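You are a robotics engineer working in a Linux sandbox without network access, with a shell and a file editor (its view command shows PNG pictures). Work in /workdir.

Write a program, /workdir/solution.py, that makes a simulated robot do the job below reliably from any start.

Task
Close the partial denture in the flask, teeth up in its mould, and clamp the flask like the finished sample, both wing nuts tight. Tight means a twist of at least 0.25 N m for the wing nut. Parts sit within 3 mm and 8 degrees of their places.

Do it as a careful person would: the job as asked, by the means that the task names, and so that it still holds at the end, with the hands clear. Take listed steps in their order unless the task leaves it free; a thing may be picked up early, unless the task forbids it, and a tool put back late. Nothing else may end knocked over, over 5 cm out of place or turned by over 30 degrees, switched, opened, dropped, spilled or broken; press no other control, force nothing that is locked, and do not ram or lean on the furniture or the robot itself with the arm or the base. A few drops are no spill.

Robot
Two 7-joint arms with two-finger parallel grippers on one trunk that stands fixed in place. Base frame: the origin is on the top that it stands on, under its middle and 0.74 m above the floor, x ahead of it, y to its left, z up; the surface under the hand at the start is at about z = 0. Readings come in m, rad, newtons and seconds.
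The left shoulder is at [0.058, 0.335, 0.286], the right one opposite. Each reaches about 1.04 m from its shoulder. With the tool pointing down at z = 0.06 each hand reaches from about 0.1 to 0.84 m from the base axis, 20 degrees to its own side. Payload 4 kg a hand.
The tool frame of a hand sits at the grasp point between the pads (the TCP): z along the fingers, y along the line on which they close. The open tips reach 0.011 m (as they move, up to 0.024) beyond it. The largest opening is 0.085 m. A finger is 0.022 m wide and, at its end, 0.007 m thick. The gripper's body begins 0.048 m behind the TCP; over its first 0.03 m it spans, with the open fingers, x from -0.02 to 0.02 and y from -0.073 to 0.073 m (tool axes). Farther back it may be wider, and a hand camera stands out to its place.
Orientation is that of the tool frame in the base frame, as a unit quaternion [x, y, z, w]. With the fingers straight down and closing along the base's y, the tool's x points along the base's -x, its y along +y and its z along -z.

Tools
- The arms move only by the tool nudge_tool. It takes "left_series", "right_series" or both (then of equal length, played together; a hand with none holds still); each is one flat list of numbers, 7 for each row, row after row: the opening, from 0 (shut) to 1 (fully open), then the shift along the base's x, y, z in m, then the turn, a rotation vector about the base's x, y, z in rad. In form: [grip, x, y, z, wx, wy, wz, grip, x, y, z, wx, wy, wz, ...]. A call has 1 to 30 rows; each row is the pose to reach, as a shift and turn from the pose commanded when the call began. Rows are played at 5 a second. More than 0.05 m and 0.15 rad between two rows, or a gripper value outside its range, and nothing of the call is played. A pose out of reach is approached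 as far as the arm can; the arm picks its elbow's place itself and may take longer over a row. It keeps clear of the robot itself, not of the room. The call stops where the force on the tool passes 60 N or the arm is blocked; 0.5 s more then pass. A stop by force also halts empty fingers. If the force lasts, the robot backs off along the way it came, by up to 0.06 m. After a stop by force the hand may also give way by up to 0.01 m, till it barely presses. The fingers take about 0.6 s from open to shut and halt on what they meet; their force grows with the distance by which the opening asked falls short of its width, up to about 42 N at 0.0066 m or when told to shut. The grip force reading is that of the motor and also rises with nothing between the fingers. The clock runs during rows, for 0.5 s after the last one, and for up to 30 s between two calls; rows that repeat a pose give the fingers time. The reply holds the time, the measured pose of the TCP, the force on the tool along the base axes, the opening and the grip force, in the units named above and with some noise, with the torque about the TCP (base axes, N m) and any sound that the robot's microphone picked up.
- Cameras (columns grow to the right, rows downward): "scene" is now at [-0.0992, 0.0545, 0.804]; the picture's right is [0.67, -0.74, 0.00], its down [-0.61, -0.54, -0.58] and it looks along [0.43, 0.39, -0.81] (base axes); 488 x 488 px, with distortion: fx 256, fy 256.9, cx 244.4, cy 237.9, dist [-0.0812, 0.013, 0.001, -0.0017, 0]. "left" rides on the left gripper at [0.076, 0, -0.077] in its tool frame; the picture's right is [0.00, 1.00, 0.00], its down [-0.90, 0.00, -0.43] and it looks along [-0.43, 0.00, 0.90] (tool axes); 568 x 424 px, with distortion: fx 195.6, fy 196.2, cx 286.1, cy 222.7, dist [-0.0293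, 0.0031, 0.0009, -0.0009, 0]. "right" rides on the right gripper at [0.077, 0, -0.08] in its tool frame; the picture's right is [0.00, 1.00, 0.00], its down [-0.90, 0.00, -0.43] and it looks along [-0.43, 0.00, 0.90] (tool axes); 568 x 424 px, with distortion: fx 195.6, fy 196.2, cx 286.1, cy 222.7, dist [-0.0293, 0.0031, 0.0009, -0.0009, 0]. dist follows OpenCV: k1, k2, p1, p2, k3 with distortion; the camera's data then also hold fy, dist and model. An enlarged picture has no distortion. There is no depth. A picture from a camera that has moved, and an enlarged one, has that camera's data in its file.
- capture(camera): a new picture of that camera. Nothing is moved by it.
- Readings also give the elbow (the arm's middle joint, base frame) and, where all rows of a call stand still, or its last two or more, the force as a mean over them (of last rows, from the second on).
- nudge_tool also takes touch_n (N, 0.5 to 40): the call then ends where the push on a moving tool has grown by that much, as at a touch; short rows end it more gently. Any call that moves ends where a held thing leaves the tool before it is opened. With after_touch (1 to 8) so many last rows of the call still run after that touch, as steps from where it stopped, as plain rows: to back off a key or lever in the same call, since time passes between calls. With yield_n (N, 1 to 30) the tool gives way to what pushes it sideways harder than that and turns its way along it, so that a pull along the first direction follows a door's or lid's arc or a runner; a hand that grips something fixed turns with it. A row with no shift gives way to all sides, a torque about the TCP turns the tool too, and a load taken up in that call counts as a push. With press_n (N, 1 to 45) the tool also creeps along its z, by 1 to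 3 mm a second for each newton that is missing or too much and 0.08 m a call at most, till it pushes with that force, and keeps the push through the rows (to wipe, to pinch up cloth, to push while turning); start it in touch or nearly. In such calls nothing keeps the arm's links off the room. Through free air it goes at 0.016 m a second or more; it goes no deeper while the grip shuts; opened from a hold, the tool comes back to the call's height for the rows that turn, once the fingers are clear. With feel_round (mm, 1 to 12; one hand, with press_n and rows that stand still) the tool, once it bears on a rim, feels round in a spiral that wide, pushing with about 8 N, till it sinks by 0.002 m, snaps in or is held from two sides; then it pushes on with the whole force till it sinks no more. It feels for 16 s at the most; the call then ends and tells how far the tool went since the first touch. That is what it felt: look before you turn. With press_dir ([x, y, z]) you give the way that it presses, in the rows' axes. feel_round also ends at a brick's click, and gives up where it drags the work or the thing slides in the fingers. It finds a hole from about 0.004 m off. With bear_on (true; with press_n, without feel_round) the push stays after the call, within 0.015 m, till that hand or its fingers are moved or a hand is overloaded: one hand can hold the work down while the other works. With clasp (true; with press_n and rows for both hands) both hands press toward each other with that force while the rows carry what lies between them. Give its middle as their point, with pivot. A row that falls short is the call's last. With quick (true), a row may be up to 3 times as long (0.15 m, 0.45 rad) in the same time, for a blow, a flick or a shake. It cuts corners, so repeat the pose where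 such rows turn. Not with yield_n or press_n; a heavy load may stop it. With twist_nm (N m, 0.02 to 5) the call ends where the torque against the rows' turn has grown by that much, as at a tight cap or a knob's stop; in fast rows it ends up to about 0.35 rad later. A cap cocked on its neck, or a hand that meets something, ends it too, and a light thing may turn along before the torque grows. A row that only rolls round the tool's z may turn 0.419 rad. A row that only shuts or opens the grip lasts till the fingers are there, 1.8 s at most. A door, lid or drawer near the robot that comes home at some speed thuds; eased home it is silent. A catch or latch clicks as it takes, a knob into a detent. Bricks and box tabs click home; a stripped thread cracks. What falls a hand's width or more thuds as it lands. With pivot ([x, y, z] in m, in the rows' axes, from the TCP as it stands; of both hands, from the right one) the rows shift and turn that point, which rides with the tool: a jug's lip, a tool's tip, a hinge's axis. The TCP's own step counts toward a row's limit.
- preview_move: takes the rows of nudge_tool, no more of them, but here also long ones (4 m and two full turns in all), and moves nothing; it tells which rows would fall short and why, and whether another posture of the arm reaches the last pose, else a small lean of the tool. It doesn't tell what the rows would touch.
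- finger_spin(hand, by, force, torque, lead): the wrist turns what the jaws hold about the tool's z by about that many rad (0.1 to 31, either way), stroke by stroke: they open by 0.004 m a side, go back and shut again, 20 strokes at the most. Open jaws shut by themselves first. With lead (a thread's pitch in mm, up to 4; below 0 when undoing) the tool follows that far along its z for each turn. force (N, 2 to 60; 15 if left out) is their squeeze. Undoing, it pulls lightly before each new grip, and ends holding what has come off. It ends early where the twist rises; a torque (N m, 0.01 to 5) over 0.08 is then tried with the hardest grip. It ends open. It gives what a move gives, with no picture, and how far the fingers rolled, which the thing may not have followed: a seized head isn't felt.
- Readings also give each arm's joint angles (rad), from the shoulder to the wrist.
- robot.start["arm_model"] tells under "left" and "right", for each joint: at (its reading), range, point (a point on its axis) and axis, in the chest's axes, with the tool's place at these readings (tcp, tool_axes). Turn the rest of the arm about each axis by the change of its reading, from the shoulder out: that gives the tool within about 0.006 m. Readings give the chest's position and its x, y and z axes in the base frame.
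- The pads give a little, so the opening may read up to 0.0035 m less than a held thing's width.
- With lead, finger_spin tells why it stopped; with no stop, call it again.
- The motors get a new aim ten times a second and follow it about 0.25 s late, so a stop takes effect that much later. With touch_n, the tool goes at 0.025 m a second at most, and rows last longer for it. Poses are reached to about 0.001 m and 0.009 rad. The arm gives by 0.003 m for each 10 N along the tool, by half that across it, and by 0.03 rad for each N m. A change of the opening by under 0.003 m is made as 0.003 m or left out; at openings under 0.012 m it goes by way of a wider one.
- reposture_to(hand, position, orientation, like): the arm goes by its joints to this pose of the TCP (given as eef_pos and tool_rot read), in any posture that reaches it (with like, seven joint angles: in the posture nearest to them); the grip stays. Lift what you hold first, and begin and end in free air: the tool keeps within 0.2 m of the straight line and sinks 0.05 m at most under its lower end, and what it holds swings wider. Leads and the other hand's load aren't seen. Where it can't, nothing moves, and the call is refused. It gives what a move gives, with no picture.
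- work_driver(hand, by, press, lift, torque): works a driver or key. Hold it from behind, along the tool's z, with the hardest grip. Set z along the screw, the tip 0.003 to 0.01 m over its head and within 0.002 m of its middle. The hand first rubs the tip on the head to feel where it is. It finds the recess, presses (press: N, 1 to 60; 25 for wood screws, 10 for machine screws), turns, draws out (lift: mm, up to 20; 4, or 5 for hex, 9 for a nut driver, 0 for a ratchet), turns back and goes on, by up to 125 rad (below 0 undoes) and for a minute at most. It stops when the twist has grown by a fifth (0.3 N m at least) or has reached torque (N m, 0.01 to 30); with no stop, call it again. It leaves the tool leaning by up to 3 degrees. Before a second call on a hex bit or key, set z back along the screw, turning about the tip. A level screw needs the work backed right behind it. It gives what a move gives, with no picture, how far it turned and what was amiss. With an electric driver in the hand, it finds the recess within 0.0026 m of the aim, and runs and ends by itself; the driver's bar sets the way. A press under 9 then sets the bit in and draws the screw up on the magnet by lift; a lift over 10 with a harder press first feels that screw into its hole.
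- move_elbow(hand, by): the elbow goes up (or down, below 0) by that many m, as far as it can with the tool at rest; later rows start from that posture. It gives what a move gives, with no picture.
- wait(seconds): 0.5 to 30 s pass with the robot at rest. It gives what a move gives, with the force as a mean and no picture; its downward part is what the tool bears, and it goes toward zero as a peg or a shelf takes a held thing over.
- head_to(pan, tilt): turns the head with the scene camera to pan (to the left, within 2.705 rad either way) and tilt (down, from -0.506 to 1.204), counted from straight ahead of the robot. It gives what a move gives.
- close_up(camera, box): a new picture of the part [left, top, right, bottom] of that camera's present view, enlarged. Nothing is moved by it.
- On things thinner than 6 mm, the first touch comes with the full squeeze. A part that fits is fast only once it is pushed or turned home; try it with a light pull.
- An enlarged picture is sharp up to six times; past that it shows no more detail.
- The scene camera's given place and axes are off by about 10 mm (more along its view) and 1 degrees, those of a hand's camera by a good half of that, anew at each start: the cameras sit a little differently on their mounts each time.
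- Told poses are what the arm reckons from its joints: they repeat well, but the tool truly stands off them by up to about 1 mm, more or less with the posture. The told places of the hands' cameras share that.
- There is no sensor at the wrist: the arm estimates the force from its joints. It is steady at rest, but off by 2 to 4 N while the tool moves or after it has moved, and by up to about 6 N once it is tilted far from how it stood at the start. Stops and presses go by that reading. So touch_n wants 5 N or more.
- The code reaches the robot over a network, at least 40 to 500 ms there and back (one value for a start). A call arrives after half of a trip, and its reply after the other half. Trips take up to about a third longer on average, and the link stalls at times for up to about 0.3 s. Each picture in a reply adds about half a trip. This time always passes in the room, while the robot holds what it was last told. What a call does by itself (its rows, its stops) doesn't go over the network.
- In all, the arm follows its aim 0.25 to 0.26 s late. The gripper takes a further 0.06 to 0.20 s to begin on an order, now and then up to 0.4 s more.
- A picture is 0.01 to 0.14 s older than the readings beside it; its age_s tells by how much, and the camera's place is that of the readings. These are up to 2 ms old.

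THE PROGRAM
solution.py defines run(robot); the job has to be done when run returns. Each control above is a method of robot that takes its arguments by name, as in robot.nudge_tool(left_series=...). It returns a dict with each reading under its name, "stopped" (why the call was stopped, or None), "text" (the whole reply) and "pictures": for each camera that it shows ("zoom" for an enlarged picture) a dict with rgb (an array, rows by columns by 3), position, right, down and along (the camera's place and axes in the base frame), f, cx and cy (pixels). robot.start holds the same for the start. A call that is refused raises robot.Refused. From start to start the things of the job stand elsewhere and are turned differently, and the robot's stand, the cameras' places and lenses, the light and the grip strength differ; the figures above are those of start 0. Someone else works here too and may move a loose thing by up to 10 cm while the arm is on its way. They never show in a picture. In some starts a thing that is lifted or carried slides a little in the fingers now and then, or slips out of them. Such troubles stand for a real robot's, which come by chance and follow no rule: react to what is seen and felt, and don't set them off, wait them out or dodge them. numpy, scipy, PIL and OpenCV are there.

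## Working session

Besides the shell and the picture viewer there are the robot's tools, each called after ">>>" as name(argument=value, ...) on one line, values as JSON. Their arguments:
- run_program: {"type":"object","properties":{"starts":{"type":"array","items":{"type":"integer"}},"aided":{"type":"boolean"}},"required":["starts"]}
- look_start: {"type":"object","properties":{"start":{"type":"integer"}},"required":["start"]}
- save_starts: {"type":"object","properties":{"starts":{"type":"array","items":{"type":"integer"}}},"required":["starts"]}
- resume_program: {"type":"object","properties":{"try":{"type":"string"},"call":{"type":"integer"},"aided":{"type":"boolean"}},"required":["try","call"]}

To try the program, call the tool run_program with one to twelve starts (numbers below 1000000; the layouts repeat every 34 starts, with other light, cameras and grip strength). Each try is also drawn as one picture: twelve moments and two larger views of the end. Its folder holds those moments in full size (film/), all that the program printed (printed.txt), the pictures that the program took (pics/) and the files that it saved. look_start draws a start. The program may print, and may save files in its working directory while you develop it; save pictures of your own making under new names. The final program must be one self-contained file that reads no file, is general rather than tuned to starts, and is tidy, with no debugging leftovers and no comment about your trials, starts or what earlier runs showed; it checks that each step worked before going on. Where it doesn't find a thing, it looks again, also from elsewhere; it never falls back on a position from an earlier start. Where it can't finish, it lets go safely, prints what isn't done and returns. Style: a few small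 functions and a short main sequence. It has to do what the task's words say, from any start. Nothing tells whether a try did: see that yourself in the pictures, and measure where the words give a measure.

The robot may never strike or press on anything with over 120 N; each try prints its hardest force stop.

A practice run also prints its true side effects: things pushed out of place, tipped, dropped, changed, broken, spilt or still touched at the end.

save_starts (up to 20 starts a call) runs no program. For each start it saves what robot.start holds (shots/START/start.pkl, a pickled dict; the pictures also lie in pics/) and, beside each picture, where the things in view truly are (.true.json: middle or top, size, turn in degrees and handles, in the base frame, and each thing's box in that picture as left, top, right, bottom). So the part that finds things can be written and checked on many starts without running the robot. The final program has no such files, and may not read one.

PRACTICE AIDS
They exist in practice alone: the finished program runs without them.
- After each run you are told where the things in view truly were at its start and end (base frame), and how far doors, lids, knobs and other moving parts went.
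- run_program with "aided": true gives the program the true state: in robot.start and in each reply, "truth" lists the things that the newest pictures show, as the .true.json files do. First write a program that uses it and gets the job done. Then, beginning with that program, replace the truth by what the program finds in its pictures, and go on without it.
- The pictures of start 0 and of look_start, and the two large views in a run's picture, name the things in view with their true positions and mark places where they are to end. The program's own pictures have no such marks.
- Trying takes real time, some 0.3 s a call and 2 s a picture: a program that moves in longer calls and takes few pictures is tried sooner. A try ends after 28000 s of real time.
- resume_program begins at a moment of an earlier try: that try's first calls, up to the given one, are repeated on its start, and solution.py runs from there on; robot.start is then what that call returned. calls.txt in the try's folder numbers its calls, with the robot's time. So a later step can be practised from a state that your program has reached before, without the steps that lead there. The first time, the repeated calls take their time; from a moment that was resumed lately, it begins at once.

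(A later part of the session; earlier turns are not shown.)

```bash
cd /workdir && cat src/f_job.py
```

```text
# ---------------------------------------------------------------- looking round

STATIONS = np.array((138, 96, 54, 12, -30, -72))
OUTLOOKS = ((0, 0.35, 90), (21, 0.5, -90), (10, 0.45, 0))       # added bearing, radius and twist
NEARBY = 0.125      # how far from its last place a lost part is sought at first
TILES = [(x, y, x + 0.5, y + 0.5) for x in (0, 0.25, 0.5) for y in (0, 0.35)]


def go_to_look(bench, arm, pose):
    """Brings a hand's camera to a pose; tells whether it could."""
    try:
        make_way(bench, arm)
        travel(bench, arm, pose)
    except Trouble:
        return False
    if not arm.calibrated:
        arm.calibrate()
    if arm.opening != WIDEST:
        arm.jaws(WIDEST)
    return True


def look_round(bench, place, radius, outlook):
    """Pictures of the table from all the arms' stations that lie within the radius of a place."""
    views = []
    for arm in bench.arms:
        stations = [arm.station(bearing, *outlook[1:]) for bearing in STATIONS + outlook[0]]
        stations = [pose for pose in stations if norm(pose[:2, 3] - place) < radius]
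        if stations and norm(stations[0] - arm.pose) > norm(stations[-1] - arm.pose):
            stations.reverse()
        for pose in stations:
            if go_to_look(bench, arm, pose):
                views += [arm.picture(np.tile(arm.size, 2) * tile) for tile in TILES]
    return views


def find_missing(bench, place, radii):
    """Looks ever farther round a place until all parts are found; returns the carved map."""
    views = []
    for radius, outlook in zip(radii, OUTLOOKS):
        views += look_round(bench, place, radius, outlook)
        heights, before = carve(views), bench.clamp.pose
        missing = [part for part in bench.parts + [bench.sample] if not part.seen]
        identify(views, heights, missing, [part for part in bench.things if part.seen and not part.seated])
        for part in bench.stack[1:]:
            part.pose = bench.clamp.pose @ inv(before) @ part.pose
        if all(part.seen for part in bench.parts):
            return heights
    raise Trouble("not found: " + ", ".join(part.kind.name for part in bench.parts if not part.seen))


def survey(bench):
    """Finds the parts, maps all else that is on the table and decides which arm does the work."""
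    for arm in bench.arms:
        if not arm.calibrated:
            make_way(bench, next(other for other in bench.arms if other is not arm))
    heights = find_missing(bench, bench.middle, (0.62, 0.8, 2))
    bench.table, bench.others = obstacles(heights, bench.things)
    bench.hazards = 1 - grown(bench.table.astype(np.uint8), 0.09)
    choose_worker(bench)


def views_round(bench, arm, place):
    """Pictures of a place and its surroundings from those sides that an arm can get to."""
    radius, bearing = arm.polar(down(place, 0))[:2]
    poses = [arm.pose_at(np.clip(radius, 0.32, 0.58), bearing, 0.21, twist, 0) @ frame((0.04, 0, 0))
             for twist in np.copysign(2.3, arm.twist) * np.linspace(1, -1, 4)]
    views = [arm.look(place + np.c_[circle(NEARBY + 0.02), np.zeros(20)]) for pose in poses if go_to_look(bench, arm, pose)]
    return [view for view in views if view.shows(view.pixels(place), 30)]


def look_closely(bench, part):
    """Looks from all round at where a part was last, and finds it however it lies; tells whether it is there."""
    shape, place, views = part.kind.shape, part.pose[:3, 3] * (1, 1, 0), []
    for arm in sorted(bench.arms, key=lambda arm: abs(norm(place[:2] - arm.column) - 0.45) - 0.1 * (arm is bench.worker)):
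        views += views_round(bench, arm, place) if len(views) < 2 else []
    places = np.array([(place + step)[:2] for step in level_shifts(NEARBY, 0.005) if norm(step) < NEARBY])
    places = places[((grown(carve(views), 0.021) > 0) & (bench.others == 0))[cells(places)]]
    if len(views) < 2 or not len(places):
        return False
    found = find_anyhow(views, shape, places, bench.near(part, 0.3))
    if found.score < 0.56:
        return False
    if part.kind in (RING, BAR) and found.pose[2, 2] < 0:       # both their faces are alike
        found.pose = found.pose @ frame((0, 0, np.ptp(shape.points[:, 2])), (np.pi, 0, 0))
    square = squared(part.kind, found.pose)
    rise = (apply(found.pose, shape.points) - apply(square, shape.points))[:, 2]
    sunk = max(0, -apply(found.pose, shape.points)[:, 2].min())
    part.pose = square if rise.max() < 0.004 and np.ptp(rise) < 0.005 else raised(found.pose, sunk)
    part.seen, part.lead = True, 0.0
    return True


def find_again(bench):
    """Finds the parts that have slipped or been moved."""
    for part in bench.parts:
        filled = part is bench.clamp and len(bench.stack) > 1
        if not part.seen and (filled or not look_closely(bench, part)):
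            bench.clamp.kind = stack(len(bench.stack) - 1)
            try:
                find_missing(bench, part.pose[:2, 3], (0.3, 0.62, 2))
            finally:
                bench.clamp.kind = stack(0)
            if not filled:
                look_closely(bench, part)


def turned(pose, angles, about=None):
    x, y = (pose if about is None else about)[:2, 3]
    return [flat(x, y, angle) @ flat(-x, -y, 0) @ pose for angle in angles]


def right_way_round(view, part, cover):
    """Turns a part's pose by half a turn where its two ends fit the picture better so."""
    if part.kind.telltale:
        poses = part.pose, part.pose @ HALF_TURN
        scores = [fit(view, part.kind.telltale, pose, (0.0005,) * 3 + (0.005,) * 3, cover).score for pose in poses]
        part.lead += scores[0] - scores[1]
        if part.lead < -0.03:
            part.pose, part.lead = poses[1], -part.lead


def locate(bench, arm, part):
    """Finds a part exactly from the hand that hovers over it."""
    view, cover = arm.look(part.points, margin=22), bench.cover(part)
    rolls = np.linspace(-0.33, 0.33, 7) - rolled(part.kind, part.pose) if on_rim(part.kind, part.pose) else (0,)
    starts = [pose @ flat(0, 0, roll) for pose in turned(part.pose, np.linspace(-0.24, 0.24, 13)) for roll in rolls]
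    found = search(view, part.kind.shape, starts, 0.015, ON_TABLE, cover)
    if found.score < 0.4:
        part.seen = False
        raise Trouble(f"the {part.kind.name} is not where it was")
    roll = rolled(part.kind, found.pose)
    part.pose = found.pose @ flat(0, 0, -roll * (abs(roll) < 0.15))     # so little makes no odds to a grip
    right_way_round(view, part, cover)


def locate_base(bench, view, part, span, dragged=0.0):
    """Finds what a part goes onto, which it may have dragged round so far; the clamp and all in it follow."""
    base = part.base
    starts = turned(base.pose, np.arange(-8 * span - dragged, 8.5 * span, min(4 * span, 0.03)), about=part.seat)
    found = search(view, base.kind.shape, starts, span, ON_TABLE, bench.cover(base))
    if found.score < 0.35:
        bench.clamp.seen = False
        raise Trouble(f"the {base.kind.name} is not where it was")
    drift = levelled(found.pose) @ inv(levelled(base.pose))
    for part in bench.stack:
        part.pose = drift @ part.pose


def look_at_seat(arm, part):
    near = norm(part.base.points - part.seat[:3, 3], axis=1) < max(0.05, part.kind.shape.points[:, 0].max() + 0.02)
    return arm.look(np.vstack([part.points, part.base.points[near]]))


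# ---------------------------------------------------------------- moving the parts

def backed(tool, height):
    """The tool drawn back upward, square to the line on which the fingers close."""
    return shifted(tool, height * unit((0, 0, 1) - tool[2, 1] * tool[:3, 1]))


def hover_over(bench, part, move):
    if not move.arm.calibrated:
        move.arm.calibrate()
    move.arm.opening = move.grip.opening
    travel(bench, move.arm, backed(part.pose @ move.grip.pose, HOVER))


def pick(bench, part, move):
    arm, grip, expected = move.arm, move.grip, part.pose
    locate(bench, arm, part)
    if norm(change(expected, part.pose)[3:]) > 1 or abs(rolled(part.kind, part.pose)) > abs(rolled(part.kind, expected)) + 0.15:
        raise Trouble(f"the {part.kind.name} lies otherwise than it seemed")
    tool = part.pose @ grip.pose
    arm.move(backed(tool, HOVER - 0.025), touch_n=12)
    arm.move(tool, step=0.006, touch_n=9)
    arm.settle(tool)
    arm.jaws(0)
    if abs(arm.width - grip.width) > 0.004:
        raise Trouble(f"the fingers did not close on the {part.kind.name}")
    part.failed.clear()
    if move.result is None:
        view = arm.look(part.points)
        found = search(view, part.kind.shape, [part.pose], 0.003, AS_TAKEN, bench.cover(part), view.tool)
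        part.pose = found.pose if found.score > 0.33 else part.pose
    arm.load, arm.first_grip = part, Grip(inv(part.pose) @ arm.pose, arm.width)
    arm.grip = arm.first_grip
    arm.move(raised(arm.pose, 0.015), step=0.008)


def let_go(arm, rise=0.04):
    """Opens the fingers round what they hold and takes the hand straight up."""
    part, arm.load = arm.load, None
    part.pose = arm.pose @ inv(arm.grip.pose)
    arm.jaws(arm.grip.width + SPARE + 0.004)
    arm.move(raised(arm.pose, rise))


def set_down(bench, move):
    """Puts the held part on the table; unless it is sure how it then lies, it is to be looked for."""
    arm, part = move.arm, move.arm.load
    travel(bench, arm, raised(move.goal @ arm.grip.pose, 0.012))
    arm.sink(0.0135)
    let_go(arm, HOVER)
    part.pose, part.seen = move.result, upright(move.goal) or on_rim(part.kind, move.goal)
    if part is bench.clamp and part.seen:
        locate(bench, arm, part)


def put_aside(bench, arm):
    """Frees a hand of its load: on a free spot if there is a way to one, else right below."""
    part, room = arm.load, bench.room(without=[arm.load])
    part.pose = arm.pose @ inv(arm.grip.pose)
    for move in islice(table_moves(bench, room, part, attitude(part.kind.shape, part.pose))(arm, arm.grip), 4):
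        if route(room, arm, move.goal @ arm.grip.pose, arm.grip.width, load_points(part, arm.grip)):
            return set_down(bench, move)
    arm.sink(part.points[:, 2].min())
    part.seen = False
    let_go(arm)


def locate_held(bench, view, arm):
    """Finds how a part sits in the fingers: as it was taken, or else slid down or swung in them."""
    part, cover, pads = arm.load, bench.cover(arm.load), view.tool @ frame((0, 0, fingertip(arm.width) - 0.005))
    taken = view.tool @ inv(arm.first_grip.pose)
    found = fit(view, part.kind.shape, taken, (0.0003, 0.0005, 0.0001, 0.005, 0.01, 0.02), cover, pads)
    starts = [raised(pads @ frame(turn=(0, swing, 0)) @ inv(pads) @ taken, -slide)
              for swing, slide in product(np.linspace(-0.3, 0.3, 13), np.linspace(0, 0.009, 7))]
    slid = search(view, part.kind.shape, starts, 0.0003, (0.0001, 0.0005, 0.002, 0.005, 0.03, 0.02), cover, pads)
    if slid.score > found.score + 0.05:
        found = slid
    if found.score < 0.33:
        raise Trouble(f"the {part.kind.name} does not sit in the fingers as it should")
    part.pose, arm.grip = found.pose, Grip(inv(found.pose) @ view.tool, arm.grip.width)


def line_up(bench, arm, turn, span):
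    """Looks at the held part and its seat in one picture; returns the tool's pose with the part seated."""
    part = arm.load
    part.pose = arm.pose @ inv(arm.grip.pose)
    view = look_at_seat(arm, part)
    locate_held(bench, view, arm)
    locate_base(bench, view, part, span)
    return part.seat @ turn @ arm.grip.pose


def put_in_place(bench, arm, goal):
    """Carries the held part over its seat and lowers it by sight until it bears on it."""
    part, hover = arm.load, arm.load.kind.hover
    turn = inv(part.seat) @ goal
    travel(bench, arm, raised(goal @ arm.grip.pose, 0.112 - goal[2, 3]))
    tool = line_up(bench, arm, turn, 0.012)
    arm.move(raised(tool, arm.pose[2, 3] - tool[2, 3]))
    arm.move(raised(tool, hover), step=0.006, touch_n=10)
    for attempt, aside in enumerate((0, 0.001, -0.001, 0, 0.002, -0.002)):
        arm.settle(raised(tool, hover))
        tool = line_up(bench, arm, turn, 0.003) @ frame((aside, 0, 0))
        arm.settle(raised(tool, hover))
        for touch in (6, 12):
            arm.sink(arm.pose[2, 3] - tool[2, 3] + 0.003, touch)
            if arm.pose[2, 3] - tool[2, 3] < 0.0018 + 0.0003 * attempt:
                return
        arm.move(raised(arm.pose, tool[2, 3] + hover - arm.pose[2, 3]))
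    raise Trouble(f"the {part.kind.name} does not go into its place")


def check_seated(bench, arm, part):
    """Looks at a part together with its seat, and notes whether it sits right; tells whether it shows clearly."""
    view, cover = look_at_seat(arm, part), bench.cover(part)
    if part.kind is not LID:    # which hides the ring
        locate_base(bench, view, part, 0.004)
    starts = [part.pose, levelled(part.pose, part.seat[2, 3])]
    found = search(view, part.kind.shape, starts, 0.004, (0.003, 0.003, 0.002, 0.04, 0.04, 0.05), cover)
    part.pose = found.pose
    right_way_round(view, part, cover)
    seat = min(part.seats, key=lambda seat: abs(change(seat, part.pose)[5]))
    allowed = (0.0025, 0.0025, 0.003, 0.06, 0.06, np.inf if part.kind is NUT else 0.1)
    if found.score > 0.35 and (np.abs(change(seat, part.pose)) < allowed).all():
        part.pose, part.seated = levelled(part.pose, seat[2, 3]), True
    return found.score > 0.5


def bring_on(bench, part):
    """Makes one move with a part: to its seat if it can, else to where that will be possible."""
    move = plan(bench, part)
    part.failed.append(part.pose @ move.grip.pose)      # until it is in the fingers
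    hover_over(bench, part, move)
    if part.near_seat:
        check_seated(bench, move.arm, part)
    if part.seated:
        return
    pick(bench, part, move)
    if move.result is not None:
        return set_down(bench, move)
    put_in_place(bench, move.arm, move.goal)
    let_go(move.arm, 0.004 if part.kind is NUT else 0.03)
    clearly = check_seated(bench, move.arm, part)
    if not part.seated:
        part.seen = clearly
        raise Trouble(f"the {part.kind.name} does not sit right")


# ---------------------------------------------------------------- the nuts

PITCH = 0.00125 / (2 * np.pi)   # per radian
ROUND_WINGS = 0.054     # the opening at which the fingers pass round a nut
BEARING_DOWN = 0.003    # the arm gives so far at a push that keeps the clamp from turning along


def take_nut(bench, arm, nut, ahead=0.0):
    """Shuts the fingers on the hub of a nut on its stud, turned ahead of its wings by the given angle."""
    def tool():
        return nut.pose @ seating_grips(NUT)[0].pose

    def twisted(twist):
        radius, bearing, height, _, _ = arm.polar(down(tool()[:3, 3], 0))
        return arm.pose_at(radius, bearing, height, twist, 0)

    def wings(near):
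        return near + wrap(2 * (arm.polar(tool())[3] - ahead - near)) / 2

    if arm.opening != ROUND_WINGS:
        arm.jaws(ROUND_WINGS)
    if norm(arm.pose[:2, 3] - nut.pose[:2, 3]) > 0.01:
        make_way(bench, arm)
        travel(bench, arm, raised(twisted(wings(0.7)), 0.03))
    else:
        arm.roll(wings(0.7) - arm.twist)
    watch_nut(bench, arm, nut)
    goal = twisted(wings(arm.twist))
    if arm.pose[2, 3] > goal[2, 3] + 0.008:
        arm.move(raised(goal, arm.pose[2, 3] - goal[2, 3]))
        arm.move(goal, step=0.006, touch_n=10)
    arm.settle(goal)
    arm.jaws(0)
    if abs(arm.width - 0.017) > 0.003:
        raise Trouble("the fingers did not close on the nut's hub")


def watch_nut(bench, arm, nut, dragged=0.0):
    """Looks how far a nut has really turned, and where its stud is now."""
    view = look_at_seat(arm, nut)
    locate_base(bench, view, nut, 0.004, dragged)
    found = search(view, NUT.shape, turned(nut.pose, np.linspace(-0.6, 0.6, 9)), 0.002,
                   (0.001, 0.001, 0.001, 0.01, 0.01, 0.2), bench.cover(nut))
    if found.score < 0.3:
        raise Trouble("a nut is not to be seen on its stud")
    nut.slack += wrap(heading(found.pose) - heading(nut.pose))
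    nut.pose = flat(*found.pose[:2, 3], heading(found.pose), nut.base.pose[2, 3] + 0.01 + PITCH * max(0, nut.slack))


def turn_nut(arm, nut, angle, **options):
    """Screws the gripped nut down by an angle; returns the twist that the hand then feels."""
    before = arm.twist
    arm.roll(-angle, -PITCH * angle, **options)
    angle = before - arm.twist
    nut.pose, nut.slack = nut.pose @ flat(0, 0, -angle, -PITCH * angle * (nut.slack > 0)), nut.slack - angle
    return arm.read("ft_torque")[2]


def run_down(bench, nut):
    """One stroke that takes a free nut nearer to the bar."""
    arm = bench.worker
    take_nut(bench, arm, nut)
    if turn_nut(arm, nut, min(np.pi, arm.twist + 1.7, nut.slack - 0.5), twist_nm=0.6) > TIGHT:
        nut.slack = 0.0
    arm.jaws(ROUND_WINGS)


def tighten(bench):
    """One short stroke on the nut that is behind, so that the bar comes down level."""
    arm = bench.worker
    nut = max((nut for nut in bench.nuts if not nut.tight), key=lambda nut: nut.slack)
    take_nut(bench, arm, nut, ahead=0.38)
    arm.roll(0, -BEARING_DOWN)
    for _ in range(3):
        if not nut.tight:
            nut.twists.append(turn_nut(arm, nut, 0.24, rest=2))
    arm.roll(0, BEARING_DOWN)
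    arm.jaws(ROUND_WINGS)
    watch_nut(bench, arm, nut, dragged=0.7)


# ---------------------------------------------------------------- the job

def free_hands(bench):
    """Puts down what a hand still holds, and takes the hands up off the work."""
    for arm in bench.arms:
        if arm.load:
            put_aside(bench, arm)
        elif arm.pose[2, 3] < TALL:
            arm.jaws(max(arm.opening, arm.width + SPARE))
            arm.play(between(arm.pose, raised(arm.pose, 0.05), 0.02, 1))


def repeat(bench, step, until, tries=8):
    """Repeats a step until its aim is met; after a trouble it frees the hands and looks for lost parts."""
    troubles, upset = 0, False
    for _ in range(40):
        try:
            if upset:
                free_hands(bench)
            upset = False
            if bench.worker:
                find_again(bench)
            if until():
                return
            step()
        except Trouble as trouble:
            troubles, upset = troubles + 1, True
            print("Trouble:", trouble)
            if troubles == tries:
                raise
    raise Trouble("the work does not get on")


def clamp_is_awkward(bench):
    """Whether the clamp is still empty and stands where the working arm can't do its work."""
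    room = bench.room(without=[bench.clamp, bench.flask[0]])
    return len(bench.stack) == 1 and not can_work(room, bench.worker, bench.clamp.pose)


def do_job(bench):
    repeat(bench, lambda: survey(bench), lambda: bench.worker, tries=3)
    for part in bench.flask:
        repeat(bench, lambda: bring_on(bench, bench.clamp if clamp_is_awkward(bench) else part), lambda: part.seated)
    for nut in bench.nuts:
        repeat(bench, lambda: bring_on(bench, nut), lambda: nut.seated)
        repeat(bench, lambda: run_down(bench, nut), lambda: nut.slack < 0.8)
    repeat(bench, lambda: tighten(bench), lambda: all(nut.tight for nut in bench.nuts))


def run(robot):
    bench = Bench(robot)
    try:
        do_job(bench)
        print("The denture is closed in the flask, and both wing nuts are tight.")
    except Trouble as trouble:
        undone = [f"the {part.kind.name} is not in its place" for part in bench.parts[1:] if not part.seated]
        print(f"Stopped, as {trouble}. Not done:", "; ".join(undone or ["the wing nuts are not both tight"]))
    with suppress(Trouble):
        free_hands(bench)
        for arm in bench.arms:
            make_way(bench, arm)
```

```bash
cd /workdir && cat src/e_plan.py
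```

```text
# ---------------------------------------------------------------- planning

HOVER = 0.055       # the hand waits this high over a grip
SPARE = 0.012       # the jaws open this much wider than what they take
NO_LOAD = np.zeros((0, 3))


class Bench:
    """The arms, the parts and all else that is known about the table."""

    def __init__(self, robot):
        self.arms = [Arm(robot, "left"), Arm(robot, "right")]
        self.clamp, self.sample = Part(stack(0)), Part(SAMPLE)
        lower = Part(LOWER, self.clamp)
        ring = Part(RING, lower)
        self.bar = Part(BAR, self.clamp)
        self.flask = [lower, Part(DENTURE, lower), ring, Part(LID, ring), self.bar]
        self.nuts = [Part(NUT, self.bar, stud) for stud in STUDS]
        self.parts = [self.clamp, *self.flask, *self.nuts]
        self.table, self.others = np.zeros(CELLS, bool), np.full(CELLS, UNSEEN, np.float32)
        self.hazards = np.ones(CELLS, np.uint8)
        self.worker = None
        eye = robot.start["pictures"]["scene"]
        self.middle = (np.array(eye["position"]) - np.array(eye["along"]) * eye["position"][2] / eye["along"][2])[:2]

    @property
    def things(self):
        return [part for part in self.parts + [self.sample] if part.pose is not None]

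    @property
    def stack(self):
        return [self.clamp] + [part for part in self.parts if part.seated]

    def room(self, without=()):
        meshes = [part.mesh for part in self.things if part not in without]
        return Room(np.maximum(self.others, painted(np.concatenate(meshes)) if meshes else 0), self.hazards, self.table)

    def near(self, part, radius):
        return [other for other in self.things if other is not part and other.seen
                and norm(other.pose[:2, 3] - part.pose[:2, 3]) < radius]

    def cover(self, part):
        """The meshes of the other parts nearby, which may hide this one."""
        return [other.mesh for other in self.near(part, 0.2)]


def lean_cost(lean):
    """A negative lean brings the camera down toward the table, and costs more."""
    return abs(lean) + 2 * max(0, -lean - 0.36)


class Room:
    """The heights over which a hand has to stay, with narrow and with wide margins."""

    def __init__(self, heights, hazards, table):
        self.narrow = np.maximum(heights, grown(heights * (heights > 0.04), 0.006))
        self.wide, self.generous = (np.maximum(grown(heights, margin), TALL * hazards) for margin in (0.012, 0.024))
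        self.table = table

    def cost(self, arm, tool, width):
        """How awkward a pose of the tool is; infinite where the hand can't be."""
        radius, bearing, _, _, lean = arm.polar(tool)
        if not 0.245 < radius < 0.68 or abs(tool[2, 1]) > 0.5:
            return np.inf
        swivel, bend, twist = np.abs(arm.posture(tool)[4:])
        if bend > 2 or (abs(lean) > 0.15 and (bend < 0.3 or swivel > 1.9)):
            return np.inf
        points = apply(tool, hand_points(min(WIDEST, width + SPARE)))
        gap = post_gap(points)
        if gap < 0.004 or (points[:, 2] < self.narrow[cells(points)]).any():
            return np.inf
        close = (points[:, 2] < self.wide[cells(points)]).any()
        return (close + 20 * max(0, 0.04 - gap) + 0.1 * twist ** 2 + 3 * max(0, twist - 2.6) + lean_cost(lean)
                + 2 * abs(tool[2, 1]) + 0.3 * swivel ** 2 + 15 * max(0, 0.3 - radius, radius - 0.6) + max(0, -arm.side * bearing - 1.2))


@dataclass
class Grip:
    pose: np.ndarray    # of the tool, in the part's frame
    width: float
    cost: float = 0.0
    release: np.ndarray = None      # how the part is to be let go, if not as it lay

    @property
    def opening(self):
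        return min(WIDEST, self.width + SPARE)


def grip_for(lying, hold, flip=1, lean=0.0, cost=0.0):
    """The grip from above on a part that lies squarely on the table."""
    axis, point, width = hold
    x, y, z = apply(lying, np.array(point) / 1000)
    across = flip * lying[:2, axis]
    lowest = 0.002 + max(0.005 * np.cos(lean) + 0.006 * abs(np.sin(lean)), 0.011 * abs(np.sin(lean)))
    pads = down((x, y, max(z, lowest)), np.arctan2(-across[0], across[1]), lean)
    pads = shifted(pads, pads[:3, 2] * (0.004, 0.004, 0))       # leaning fingers reach a little farther past it
    return Grip(inv(lying) @ pads @ frame((0, 0, 0.005 - fingertip(width / 1000))), width / 1000, cost)


def all_grips(kind, lying):
    """The grips with which nothing but the fingers comes near the part."""
    holds = [hold for hold in kind.holds if abs(lying[2, hold[0]]) < 0.5]
    grips = [grip_for(lying, hold, flip, lean, 0.4 * min(i, 3)) for i, hold in enumerate(holds) for flip in (1, -1)
             for lean in np.radians((0, -20, -40, 15, 30, 45, 60))]
    return [grip for grip in grips for points in [hand_points(grip.opening)]
            if kind.shape.tree.query(apply(grip.pose, points[points[:, 2] < -0.025]))[0].min() > 0.006]


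def seating_grips(kind):
    return [grip_for(frame(), kind.holds[0], flip) for flip in (1, -1)]


def tipping_grips(kind, lying):
    """The grips with which a part that is not upright can be turned until it tips onto its foot; the best first.

    A part that lies on its head may have to be tipped onto its side first.
    """
    grips, tilts = [], np.radians((65, 110) if lying[2, 2] < -0.5 else (20,))
    for grip, tilt in product((grip for grip in all_grips(kind, lying) if abs(grip.pose[2, 1]) < 0.5), tilts):
        release = min((resting(kind.shape, sign * tilt * grip.pose[:3, 1]) for sign in (1, -1)),
                      key=lambda pose: (pose @ grip.pose)[2, 2])
        taking, leaving = lying @ grip.pose, release @ grip.pose
        if all(abs(leaning(tool)) < 1.35 and apply(tool, hand_points(grip.width))[:, 2].min() > 0.001 for tool in (taking, leaving)):
            cost = 0.65 * lean_cost(leaning(leaving)) ** 2 + 15 * max(0, 0.07 - leaving[2, 3]) + 3 * (tilt > 1.6)
            grips.append(Grip(grip.pose, grip.width, cost, release))
    return sorted(grips, key=lambda grip: grip.cost + lean_cost(leaning(lying @ grip.pose)))


def detours(a, b):
    """Ways between two places in an arm's polar coordinates, the plainest first."""
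    upright = [np.array([0.42, p[1], p[2], np.clip(p[3], -2, 2), 0]) for p in (a, b)]
    ahead = (upright[0] + upright[1]) / 2 * (1, 0, 1, 1, 1)
    return ([a, b], [a, np.r_[b[0], a[1], b[2:]], b], [a, np.r_[a[0], b[1], a[2:]], b],
            [a, *upright, b], [a, ahead, b], [a, upright[0], ahead, upright[1], b],
            [a, np.r_[0.58, a[1:]], np.r_[0.58, b[1:]], b])


def sweep(arm, knots):
    """Polar coordinates along the knots, close enough together for the rows of a call."""
    line = [knots[0]]
    for a, b in zip(knots, knots[1:]):
        poses = [arm.pose_at(*p) for p in np.linspace(a, b, 9)]
        steps = np.array([change(p, q) for p, q in zip(poses, poses[1:])])
        count = int(8 * max(norm(steps[:, :3], axis=1).max() / 0.04, norm(steps[:, 3:], axis=1).max() / 0.13)) + 1
        line += list(np.linspace(a, b, count + 1)[1:])
    return np.array(line)


def path_over(room, arm, knots, start, goal, width, load, land, low):
    """Poses along the knots, high over all that is on the way, or as low as the things below allow."""
    body, line = np.vstack([hand_points(round(width, 3)), load]), sweep(arm, knots)
    points = np.array([apply(arm.pose_at(*p), body) for p in line])
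    needed = line[:, 2] + (room.generous[cells(points)] + 0.015 - points[..., 2]).max(1)
    lowest = 0 if len(load) else line[:, 2].min()
    line[:, 2] = np.maximum(lowest, maximum_filter1d(needed, 3)) if low else np.maximum(line[:, 2], needed.max())
    poses = [arm.pose_at(*p) for p in line]
    if post_gap(np.array([apply(pose, body) for pose in poses[1:]])) < 0.002:
        return None
    corners = [start, poses[0], *poses, poses[-1], *([goal] if land else [])]
    return [pose for a, b in zip(corners, corners[1:]) for pose in between(a, b, 0.045, 0.14)]


def route(room, arm, goal, width, load=NO_LOAD, before=(), land=True):
    """Poses that lead over all that is in between to the goal, or to above it, in a good posture; or None.

    They start where the arm is or, to plan ahead, at the end of the poses given as before.
    """
    start, joints = (before[-1], arm.posture(before[-1])) if before else (arm.pose, arm.joints)
    a, b = arm.polar(start), arm.polar(goal)
    a[3] = arm.wound(start, joints)
    twists = [twist for twist in (b[3], b[3] - np.copysign(2 * np.pi, b[3])) if abs(twist) < 3.7]
    ways = [way for ways in zip(*[detours(a, np.r_[b[:3], t, b[4]]) for t in twists]) for way in ways]
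    if len(load):
        ways.sort(key=lambda way: not all(room.table[cells(arm.pose_at(*p)[:3, 3])] for p in sweep(arm, way)))
    for low, knots in product((True,) if len(load) else (False, True), ways):
        path = path_over(room, arm, knots, start, goal, width, load, land, low)
        if path:
            postures = arm.foresee(joints, path)
            if (postures[:, 5].min() > min(0.06, joints[5] - 0.03) and postures[:, 7].min() > min(0.36, postures[0, 7] - 0.02)
                    and arm.reaches(*([before] if before else []), path)):
                return path
    return None


def travel(bench, arm, goal):
    """Takes a hand, with what it holds, over everything to the goal."""
    room = bench.room(without=[arm.load])
    hand = (arm.grip.width, load_points(arm.load, arm.grip)) if arm.load else (arm.opening,)
    path = route(room, arm, goal, *hand)
    if not path:
        radius, bearing, height, twist, _ = arm.polar(down(goal[:3, 3], heading(goal)))
        upright = route(room, arm, arm.pose_at(np.clip(radius, 0.32, 0.58), bearing, height, twist, 0), *hand, land=False)
        if upright:
            arm.follow(upright)
        arm.call("move_elbow", hand=arm.name, by=0.3)
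        path = route(room, arm, goal, *hand)
    if not path:
        raise NoWay(f"the {arm.name} arm found no way to where it was needed")
    try:
        arm.follow(path)
    except Blocked:
        if norm(arm.pose[:2, 3] - goal[:2, 3]) > 0.03:
            cv2.circle(bench.hazards, [int(i) for i in cells(arm.pose[:3, 3])[::-1]], round(0.06 / CELL), 1, -1)
        raise
    arm.raise_elbow()


def make_way(bench, arm):
    """Sends the other arm to wait at its side, unless it is there."""
    other = next(other for other in bench.arms if other is not arm)
    if norm(change(other.pose, other.station(54))[:3]) > 0.02:
        try:
            travel(bench, other, other.station(54))
        except NoWay:
            other.play(between(other.pose, raised(other.pose, max(0, TALL - other.pose[2, 3])), 0.03, 1))
            other.reposture(other.station(54))


@dataclass
class Move:
    """An arm takes a part with a grip and lets it go at the goal."""
    arm: Arm
    grip: Grip
    goal: np.ndarray
    result: np.ndarray = None       # where it should then lie on the table; None if the goal is its seat


def load_points(part, grip):
    return apply(inv(grip.pose), part.kind.shape.points[::12])


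def failure_cost(part, tool):
    failures = sum(norm(change(tool, other) * np.repeat((35, 7), 3)) < 1 for other in part.failed)
    return 0.7 * failures if failures < 2 else np.inf


def first_possible(bench, room, part, arms, grips, moves):
    """The first move that an arm can really make; moves(arm, grip) gives the choices."""
    takes, rooms = list(product(arms, grips)), [(room, 0)]
    if norm(change(part.pose, bench.clamp.pose)[:2]) < 0.07:    # at need, the hand feels its way past the studs
        rooms.append((bench.room(without=[part, bench.clamp]), 5))
    costs = [min(room.cost(arm, tool, grip.width) + more for room, more in rooms) + grip.cost + failure_cost(part, tool)
             for arm, grip in takes for tool in [part.pose @ grip.pose]]
    for i in [i for i in np.argsort(costs) if costs[i] < np.inf][:14]:
        arm, grip = takes[i]
        options = list(islice(moves(arm, grip), 10))
        if not options:
            continue
        make_way(bench, arm)
        there = route(room, arm, part.pose @ grip.pose, grip.opening)
        for move in options if there else ():
            if route(room, arm, move.goal @ grip.pose, grip.width, load_points(part, grip), before=there):
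                return move
    return None


def seating_moves(bench, part):
    around = bench.room(without=[part, *bench.stack])

    def moves(arm, grip):
        costs = [(around.cost(arm, seat @ grip.pose, grip.width), seat) for seat in part.seats]
        return (Move(arm, grip, seat) for cost, seat in sorted(costs, key=lambda c: c[0]) if cost < np.inf)
    return moves


def can_work(room, arm, clamp, spare=0.0):
    """Whether an arm can fill the clamp and turn both nuts where it stands, with so much room to spare."""
    radii, bearings = np.array([arm.polar(down(apply(clamp, (x, 0, 0)), 0))[:2] for x in STUDS]).T
    if not stands(clamp) or np.min([radii - 0.26, 0.63 - radii, radii * (1.3 + arm.side * bearings)]) < spare:
        return False
    tools = [arm.pose_at(r, b, 0.1, twist, 0) for r, b in zip(radii, bearings) for twist in np.linspace(-2.1, 2.1, 7)]
    tools += [clamp @ down((0, 0, 0.037), yaw) for yaw in (0, np.pi)]
    points = np.array([apply(tool, hand_points(0.06)) for tool in tools])
    return post_gap(points) > 0.02 + spare and (points[..., 2] > (room.wide if spare else room.narrow)[cells(points)]).all()


def spots(bench, room, part, lying):
    """Free places where the part, lying so, is handy for the working arm; the nearest first."""
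    arm, outline = bench.worker, apply(lying, part.kind.shape.points[::6])
    onward = seating_grips(part.kind) if upright(lying) else tipping_grips(part.kind, lying)[:2]
    places = [arm.column + radius * np.array([np.cos(bearing), np.sin(bearing)])
              for radius in np.arange(0.3, 0.57, 0.035) for bearing in arm.side * np.arange(-1.2, 2.2, 0.035 / radius)]
    places.sort(key=lambda p: norm(p - part.pose[:2, 3]) + 0.3 * norm(p - bench.clamp.pose[:2, 3]))

    def handy(tool, width):
        return room.cost(arm, tool, width) < 0.35 + lean_cost(leaning(tool))

    for place in (p for p in places if bench.table[cells(p)] and not room.generous[cells(p)]):
        for level in (flat(*place, yaw) for yaw in np.radians(range(0, 360, 20))):
            under = cells(apply(level, outline))
            if bench.table[under].all() and not room.generous[under].any():
                if can_work(room, arm, level, 0.015) if part is bench.clamp else any(
                        handy(level @ lying @ grip.pose, grip.width) for grip in onward):
                    yield level


def table_moves(bench, room, part, result):
    """The moves to free spots at which the part ends up lying as told."""
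    free = list(islice(spots(bench, room, part, result), 1500))

    def moves(arm, grip):
        goal = result if grip.release is None else grip.release
        start, tried = arm.polar(part.pose @ grip.pose), list(part.former)
        costs = [room.cost(arm, tool, grip.width) + norm((arm.polar(tool) - start) * (2, 0.8, 0, 0.1, 0))
                 for tool in (level @ goal @ grip.pose for level in free)]
        for level in (free[i] for i in np.argsort(costs) if costs[i] < np.inf):
            if all(norm(change(level @ result, other) * (10, 10, 0, 1, 1, 1)) > 1 for other in tried):
                tried.append(level @ result)
                yield Move(arm, grip, level @ goal, level @ result)
    return moves


def next_move(bench, part):
    """The move that does most for a part: to its seat, else setting it up, else to a handier spot."""
    room, kind, lying = bench.room(without=[part]), part.kind, attitude(part.kind.shape, part.pose)
    move = None
    if not upright(lying):
        move = first_possible(bench, room, part, bench.arms, tipping_grips(kind, lying), table_moves(bench, room, part, frame()))
    elif part is not bench.clamp and (stands(part.pose) or part.near_seat):
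        move = first_possible(bench, room, part, [bench.worker], seating_grips(kind), seating_moves(bench, part))
    if not move:
        part.former.append(part.pose)
        move = first_possible(bench, room, part, bench.arms, all_grips(kind, lying), table_moves(bench, room, part, lying))
    return move


def plan(bench, part):
    """The next move for a part; if there is none, it starts afresh with both arms at their sides."""
    move = next_move(bench, part)
    if not move:
        part.former, part.failed = [], []
        for arm in bench.arms:
            make_way(bench, arm)
        move = next_move(bench, part)
    if not move:
        part.seen = False
        raise Trouble(f"no way was found to move the {part.kind.name}")
    return move


def choose_worker(bench):
    """The arm that can work at the clamp where it stands, or else that has the most parts in easy reach."""
    room = bench.room(without=[bench.clamp])

    def merit(arm):
        radii = np.array([norm(part.pose[:2, 3] - arm.column) for part in bench.parts])
        return 10 * can_work(room, arm, bench.clamp.pose) + ((radii > 0.25) & (radii < 0.65)).sum() - radii.mean()
    bench.worker = max(bench.arms, key=merit)
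```

```bash
cd /workdir && cat dev/tail.py build.sh; cat dev/x_grid.py
```

```text
# ======== development log
import pickle,time,traceback,gzip,os
np.set_printoptions(precision=1,suppress=True,linewidth=200)
LOG=open('log.txt','w'); ST=dict(t=0,truth=[],n=0,calls=0,prev=0,t0=time.time())
def log(*a): print(f"{ST['t']:6.1f}",*a,file=LOG,flush=True)
def ps(T):
    e=Rot.from_matrix(T[:3,:3]).as_euler('ZYX',degrees=True); return f"[{T[0,3]*1e3:.1f} {T[1,3]*1e3:.1f} {T[2,3]*1e3:.1f} | {e[0]:.1f} {e[1]:.1f} {e[2]:.1f}]"
class Spy:
    def __init__(s,r): s.r=r; s.start=r.start; s.Refused=r.Refused
    def __getattr__(s,n):
        def f(**k):
            try: r=getattr(s.r,n)(**k)
            except s.r.Refused as e: log('REFUSED',n,e); raise
            ST['t']=r.get('t',ST['t']); ST['calls']+=1
            if r.get('truth'): ST['truth']=r['truth']
            if 'left the tool' in r['text']: log('LOST')
            txt=[x for x in r['text'].split('\n') if x and not x.startswith(('t:','left_','right_','chest','head','left joints','right joints'))]
            if n=='preview_move':
                ST['prev']+=1
                if 'every row is in reach' not in r['text']: log('    preview:',r['text'][:260].replace('\n',' '))
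            elif n!='close_up' and txt and 'as much as was asked' not in str(txt): log('    reply',n,str(txt)[:300])
            return r
        return f
NAMES={}
def shape_name(sh):
    for k in (LOWER,DENTURE,RING,LID,BAR,NUT,SAMPLE):
        if k.shape is sh: return k.name
    return 'mould' if sh is LOWER.telltale else 'clamp'
def vs_truth(sh,T):
    n=shape_name(sh); P=apply(T,(sh.points.min(0)+sh.points.max(0))/2); c=[t for t in ST['truth'] if n in t['name']]
    if not c: return ''
    t=min(c,key=lambda t:norm(P-t['centre'])); return f"err {(P-t['centre'])*1e3} yaw {(np.degrees(np.arctan2(T[1,0],T[0,0]))-t['yaw']+90)%360-90:.0f} tilt {t['tilt']}"
_search=search
def search(view,shape,starts,span,leeway,cover=(),axes=None,keep=3):
    f=_search(view,shape,starts,span,leeway,cover,axes,keep)
    if keep==3:
        if not hasattr(view,'n'): ST['n']+=1; view.n=ST['n']; view.im=np.clip(view.image,0,255).astype(np.uint8)[:,:,::-1].copy(); view.k=0
        col=((0,255,0),(0,0,255),(255,255,0))[view.k%3]; view.k+=1
        for q in view.pixels(apply(f.pose,shape.points[visible_edges(view,shape,f.pose,cover,500)])): cv2.circle(view.im,tuple(np.round(q*8).astype(int)),4,col,-1,cv2.LINE_AA,3)
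        cv2.imwrite(f'o{view.n:03d}.jpg',view.im); log(f'  o{view.n:03d}',shape_name(shape)[-8:],f'{f.score:.2f}',ps(f.pose),vs_truth(shape,f.pose))
    return f
def wrapfn(name,after=None,before=None):
    g=globals(); f=g[name]
    def w(*a,**k):
        if before: before(*a,**k)
        r=f(*a,**k)
        if after: after(r,*a,**k)
        return r
    g[name]=w
def a_move(m,b,p):
    q=m.arm.polar(p.pose@m.grip.pose); e=m.arm.polar(m.goal@m.grip.pose)
    log('MOVE',p.kind.name,m.arm.name,'seat' if m.result is None else 'relay' if np.allclose(m.goal,m.result) else 'setup',f'w{m.grip.width*1e3:.0f} r{q[0]:.2f} tw{np.degrees(q[3]):.0f} lean{np.degrees(q[4]):.0f} -> r{e[0]:.2f} tw{np.degrees(e[3]):.0f}',ps(m.goal),f"(real {time.time()-ST['t0']:.0f}s, previews {ST['prev']})")
wrapfn('plan',a_move)
def a_ident(r,views,H,missing,known):
    log('IDENT',len(views),'views')
    for p in missing: log('   ',p.kind.name,*((ps(p.pose),vs_truth(p.kind.shape,p.pose)) if p.seen else ['MISSING']))
    ST['id']=ST.get('id',0)+1; cv2.imwrite(f"carve{ST['id']}.png",cv2.applyColorMap((np.sqrt(H/.2)*255).astype(np.uint8),cv2.COLORMAP_TURBO)[::-1,::-1])
    pickle.dump([dict(im=cv2.imencode('.jpg',v.rgb,[1,97])[1],arm=v.arm.name,camera=v.camera,tool=v.tool,f=v.f,centre=v.centre,width=v.width) for v in views],open(f"views{ST['id']}.pkl",'wb'))
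wrapfn('identify',a_ident)
wrapfn('find_mount',lambda r,a,v:log('MOUNT',a.name,round(r,2),a.mount_error*1e3))
wrapfn('choose_worker',lambda r,b:(log('WORKER',b.worker.name),pickle.dump((b.others,b.table),open('map.pkl','wb'))))
wrapfn('right_way_round',lambda r,v,p,c:p.kind.telltale and log('     lead',p.kind.name[-7:],round(p.lead,2),vs_truth(p.kind.shape,p.pose)))
wrapfn('travel',lambda r,b,a,g:log('  at',a.name,ps(a.pose),np.degrees(a.read('joint angles')).round(),'elbow',round(a.read('elbow')[2],2)))
wrapfn('turn_nut',lambda r,a,n,x,**k:log(f'  turn {np.degrees(x):.0f} slack {np.degrees(n.slack):.0f} T {r} F',a.read('wrist_force'),'w',a.width,'tw',round(np.degrees(a.twist))))
wrapfn('locate_held',lambda r,b,v,a:log('     held',ps(inv(a.first_grip.pose)),'->',ps(inv(a.grip.pose)),vs_truth(a.load.kind.shape,a.load.pose)))
wrapfn('pick',lambda r,b,p,m:log('  picked w',m.arm.grip.width))
def a_any(r,views,shape,places,known):
    ST['any']=n=ST.get('any',0)+1; ims=[]
    log(f'ANY{n}',shape_name(shape),len(views),len(places),f'{r.score:.2f}',ps(r.pose),vs_truth(shape,r.pose),f"(real {time.time()-ST['t0']:.0f}s)")
    pickle.dump((shape_name(shape),places,[(k.kind.name,k.pose) for k in known],ST['truth'],[dict(im=cv2.imencode('.jpg',v.rgb,[1,97])[1],arm=v.arm.name,camera=v.camera,tool=v.tool,f=v.f,centre=v.centre,width=v.width) for v in views]),open(f'any{n}.pkl','wb'))
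    for v in views:
        im=v.rgb[:,:,::-1].copy(); ims.append(im)
        for q in v.pixels(apply(r.pose,shape.points[visible_edges(v,shape,r.pose,[k.mesh for k in known],400)])): cv2.circle(im,tuple(np.round(q*8).astype(int)),4,(0,255,0),-1,cv2.LINE_AA,3)
    cv2.imwrite(f'any{n}.jpg',np.hstack([cv2.resize(i,(568,424)) for i in ims]))
wrapfn('find_anyhow',a_any)
_sink=Arm.sink
def sink(s,d,*a,**k):
    z=s.pose[2,3]; r=_sink(s,d,*a,**k); log(f'  sank {(z-s.pose[2,3])*1e3:.1f} of {d*1e3:.1f}',r,s.read('wrist_force')); return r
Arm.sink=sink
_print=print
def print(*a,**k):
    _print(*a,**k)
    if 'file' not in k: log('PRINT',*a)
def registry(spy):
    reg={'robot':spy}
    for k in (LOWER,DENTURE,RING,LID,BAR,NUT,SAMPLE,stack(0)):
        reg[k.name]=k
    return reg
CLS={c.__name__:c for c in (Bench,Arm,Part,Grip)}
def freeze(o,ids,memo):
    if id(o) in ids: return ('@reg',ids[id(o)])
    if type(o) in CLS.values():
        if id(o) not in memo:
            memo[id(o)]=None; memo[id(o)]=(type(o).__name__,{k:freeze(v,ids,memo) for k,v in vars(o).items() if k not in('readings','lens')})
        return ('@obj',id(o))
    if isinstance(o,list): return [freeze(v,ids,memo) for v in o]
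    return o
def save_state(b,*a):
    spy=b.arms[0].robot; memo={}; root=freeze(b,{id(v):k for k,v in registry(spy).items()},memo)
    if not os.path.exists('start.pkl'): pickle.dump(dict(spy.start),open('start.pkl','wb'))
    rd=[{k:v for k,v in x.readings.items() if k not in('pictures','truth')} for x in b.arms]
    with gzip.open(f"state{ST['calls']}.pkl",'wb',1) as f: pickle.dump((root,memo,rd,ST['n']),f)
    log('STATE',ST['calls'])
def load_state(spy,folder,call):
    root,memo,rd,ST['n']=pickle.load(gzip.open(f'{folder}/state{call}.pkl')); reg=registry(spy); objs={k:object.__new__(CLS[v[0]]) for k,v in memo.items()}
    def thaw(o):
        if isinstance(o,tuple) and o and isinstance(o[0],str) and o[0][0]=='@': return reg[o[1]] if o[0]=='@reg' else objs[o[1]]
        return [thaw(v) for v in o] if isinstance(o,list) else o
    for k,v in memo.items(): vars(objs[k]).update({n:thaw(x) for n,x in v[1].items()})
    b=thaw(root); spy.start=pickle.load(open(f'{folder}/start.pkl','rb')); ST['calls']=call
    for x,r in zip(b.arms,rd):
        y=Arm(spy,x.name); x.lens,x.size,x.mount=y.lens,y.size,y.mount; x.note(r)
    return b
for n in ('bring_on','run_down','tighten'): wrapfn(n,before=save_state)
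_run=run
def run(robot):
    spy=Spy(robot)
    if robot.start.get('t',1)>0:
        folder,call=open('/workdir/dev/resume.txt').read().split(); b=load_state(spy,'/workdir/runs/'+folder,int(call))
        globals()['Bench']=lambda r:b
    try: _run(spy)
    except Exception: log(traceback.format_exc()); raise
    finally: log('END real',round(time.time()-ST['t0']),'calls',ST['calls'],'previews',ST['prev'])
#!/bin/sh
cd /workdir; cat src/[a-z]_*.py > solution.py
if [ "$1" != final ]; then cat dev/tail.py $2 >> solution.py; fi
python -c "import ast;ast.parse(open('/workdir/solution.py').read())" && wc -l solution.py

class Done(Exception): pass
def put_in_place(bench, arm, goal):
    part, hover = arm.load, arm.load.kind.hover
    turn = inv(part.seat) @ goal
    travel(bench, arm, raised(goal @ arm.grip.pose, 0.112 - goal[2, 3]))
    tool = line_up(bench, arm, turn, 0.012)
    arm.move(raised(tool, arm.pose[2, 3] - tool[2, 3]))
    arm.move(raised(tool, hover), step=0.006, touch_n=10)
    arm.settle(raised(tool, hover))
    tool = line_up(bench, arm, turn, 0.003)
    for y in (-1.6,-.8,0,.8,1.6):
        row=[]
        for x in (-1.6,-.8,0,.8,1.6):
            T=tool@frame((x/1e3,y/1e3,0)); arm.play([raised(T,.006)]*2); arm.settle(raised(T,.006)); _sink(arm,arm.pose[2,3]-T[2,3]+.002,5)
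            e=apply(inv(tool),arm.pose[:3,3])*1e3; row.append(f'({e[0]:4.1f},{e[1]:4.1f}) {-e[2]:4.1f}'); arm.play([raised(arm.pose,.007)]*2)
        log('GRID',' | '.join(row))
    arm.settle(raised(tool, hover)); t2=line_up(bench, arm, turn, 0.003); log('GRID again',apply(inv(tool),t2[:3,3])*1e3)
    for x,y in ((1.5,1.5),(-1.5,1.5),(0,-2)):
        T=t2@frame((x/1e3,y/1e3,0)); arm.settle(raised(T,.006)); _sink(arm,arm.pose[2,3]-T[2,3]+.002,5); t=ST['t']
        arm.nudge(np.zeros((2,6)),press_n=8,feel_round=3); log('GRID feel',x,y,apply(inv(t2),arm.pose[:3,3])*1e3,round(ST['t']-t,1),arm.read('wrist_force'))
        arm.play([raised(arm.pose,.009)]*2); arm.settle(raised(t2, hover)); t2=line_up(bench, arm, turn, 0.003); log('GRID again',apply(inv(tool),t2[:3,3])*1e3)
    raise Done
_run2=run
def run(robot):
    try: _run2(robot)
    except Done: pass
```

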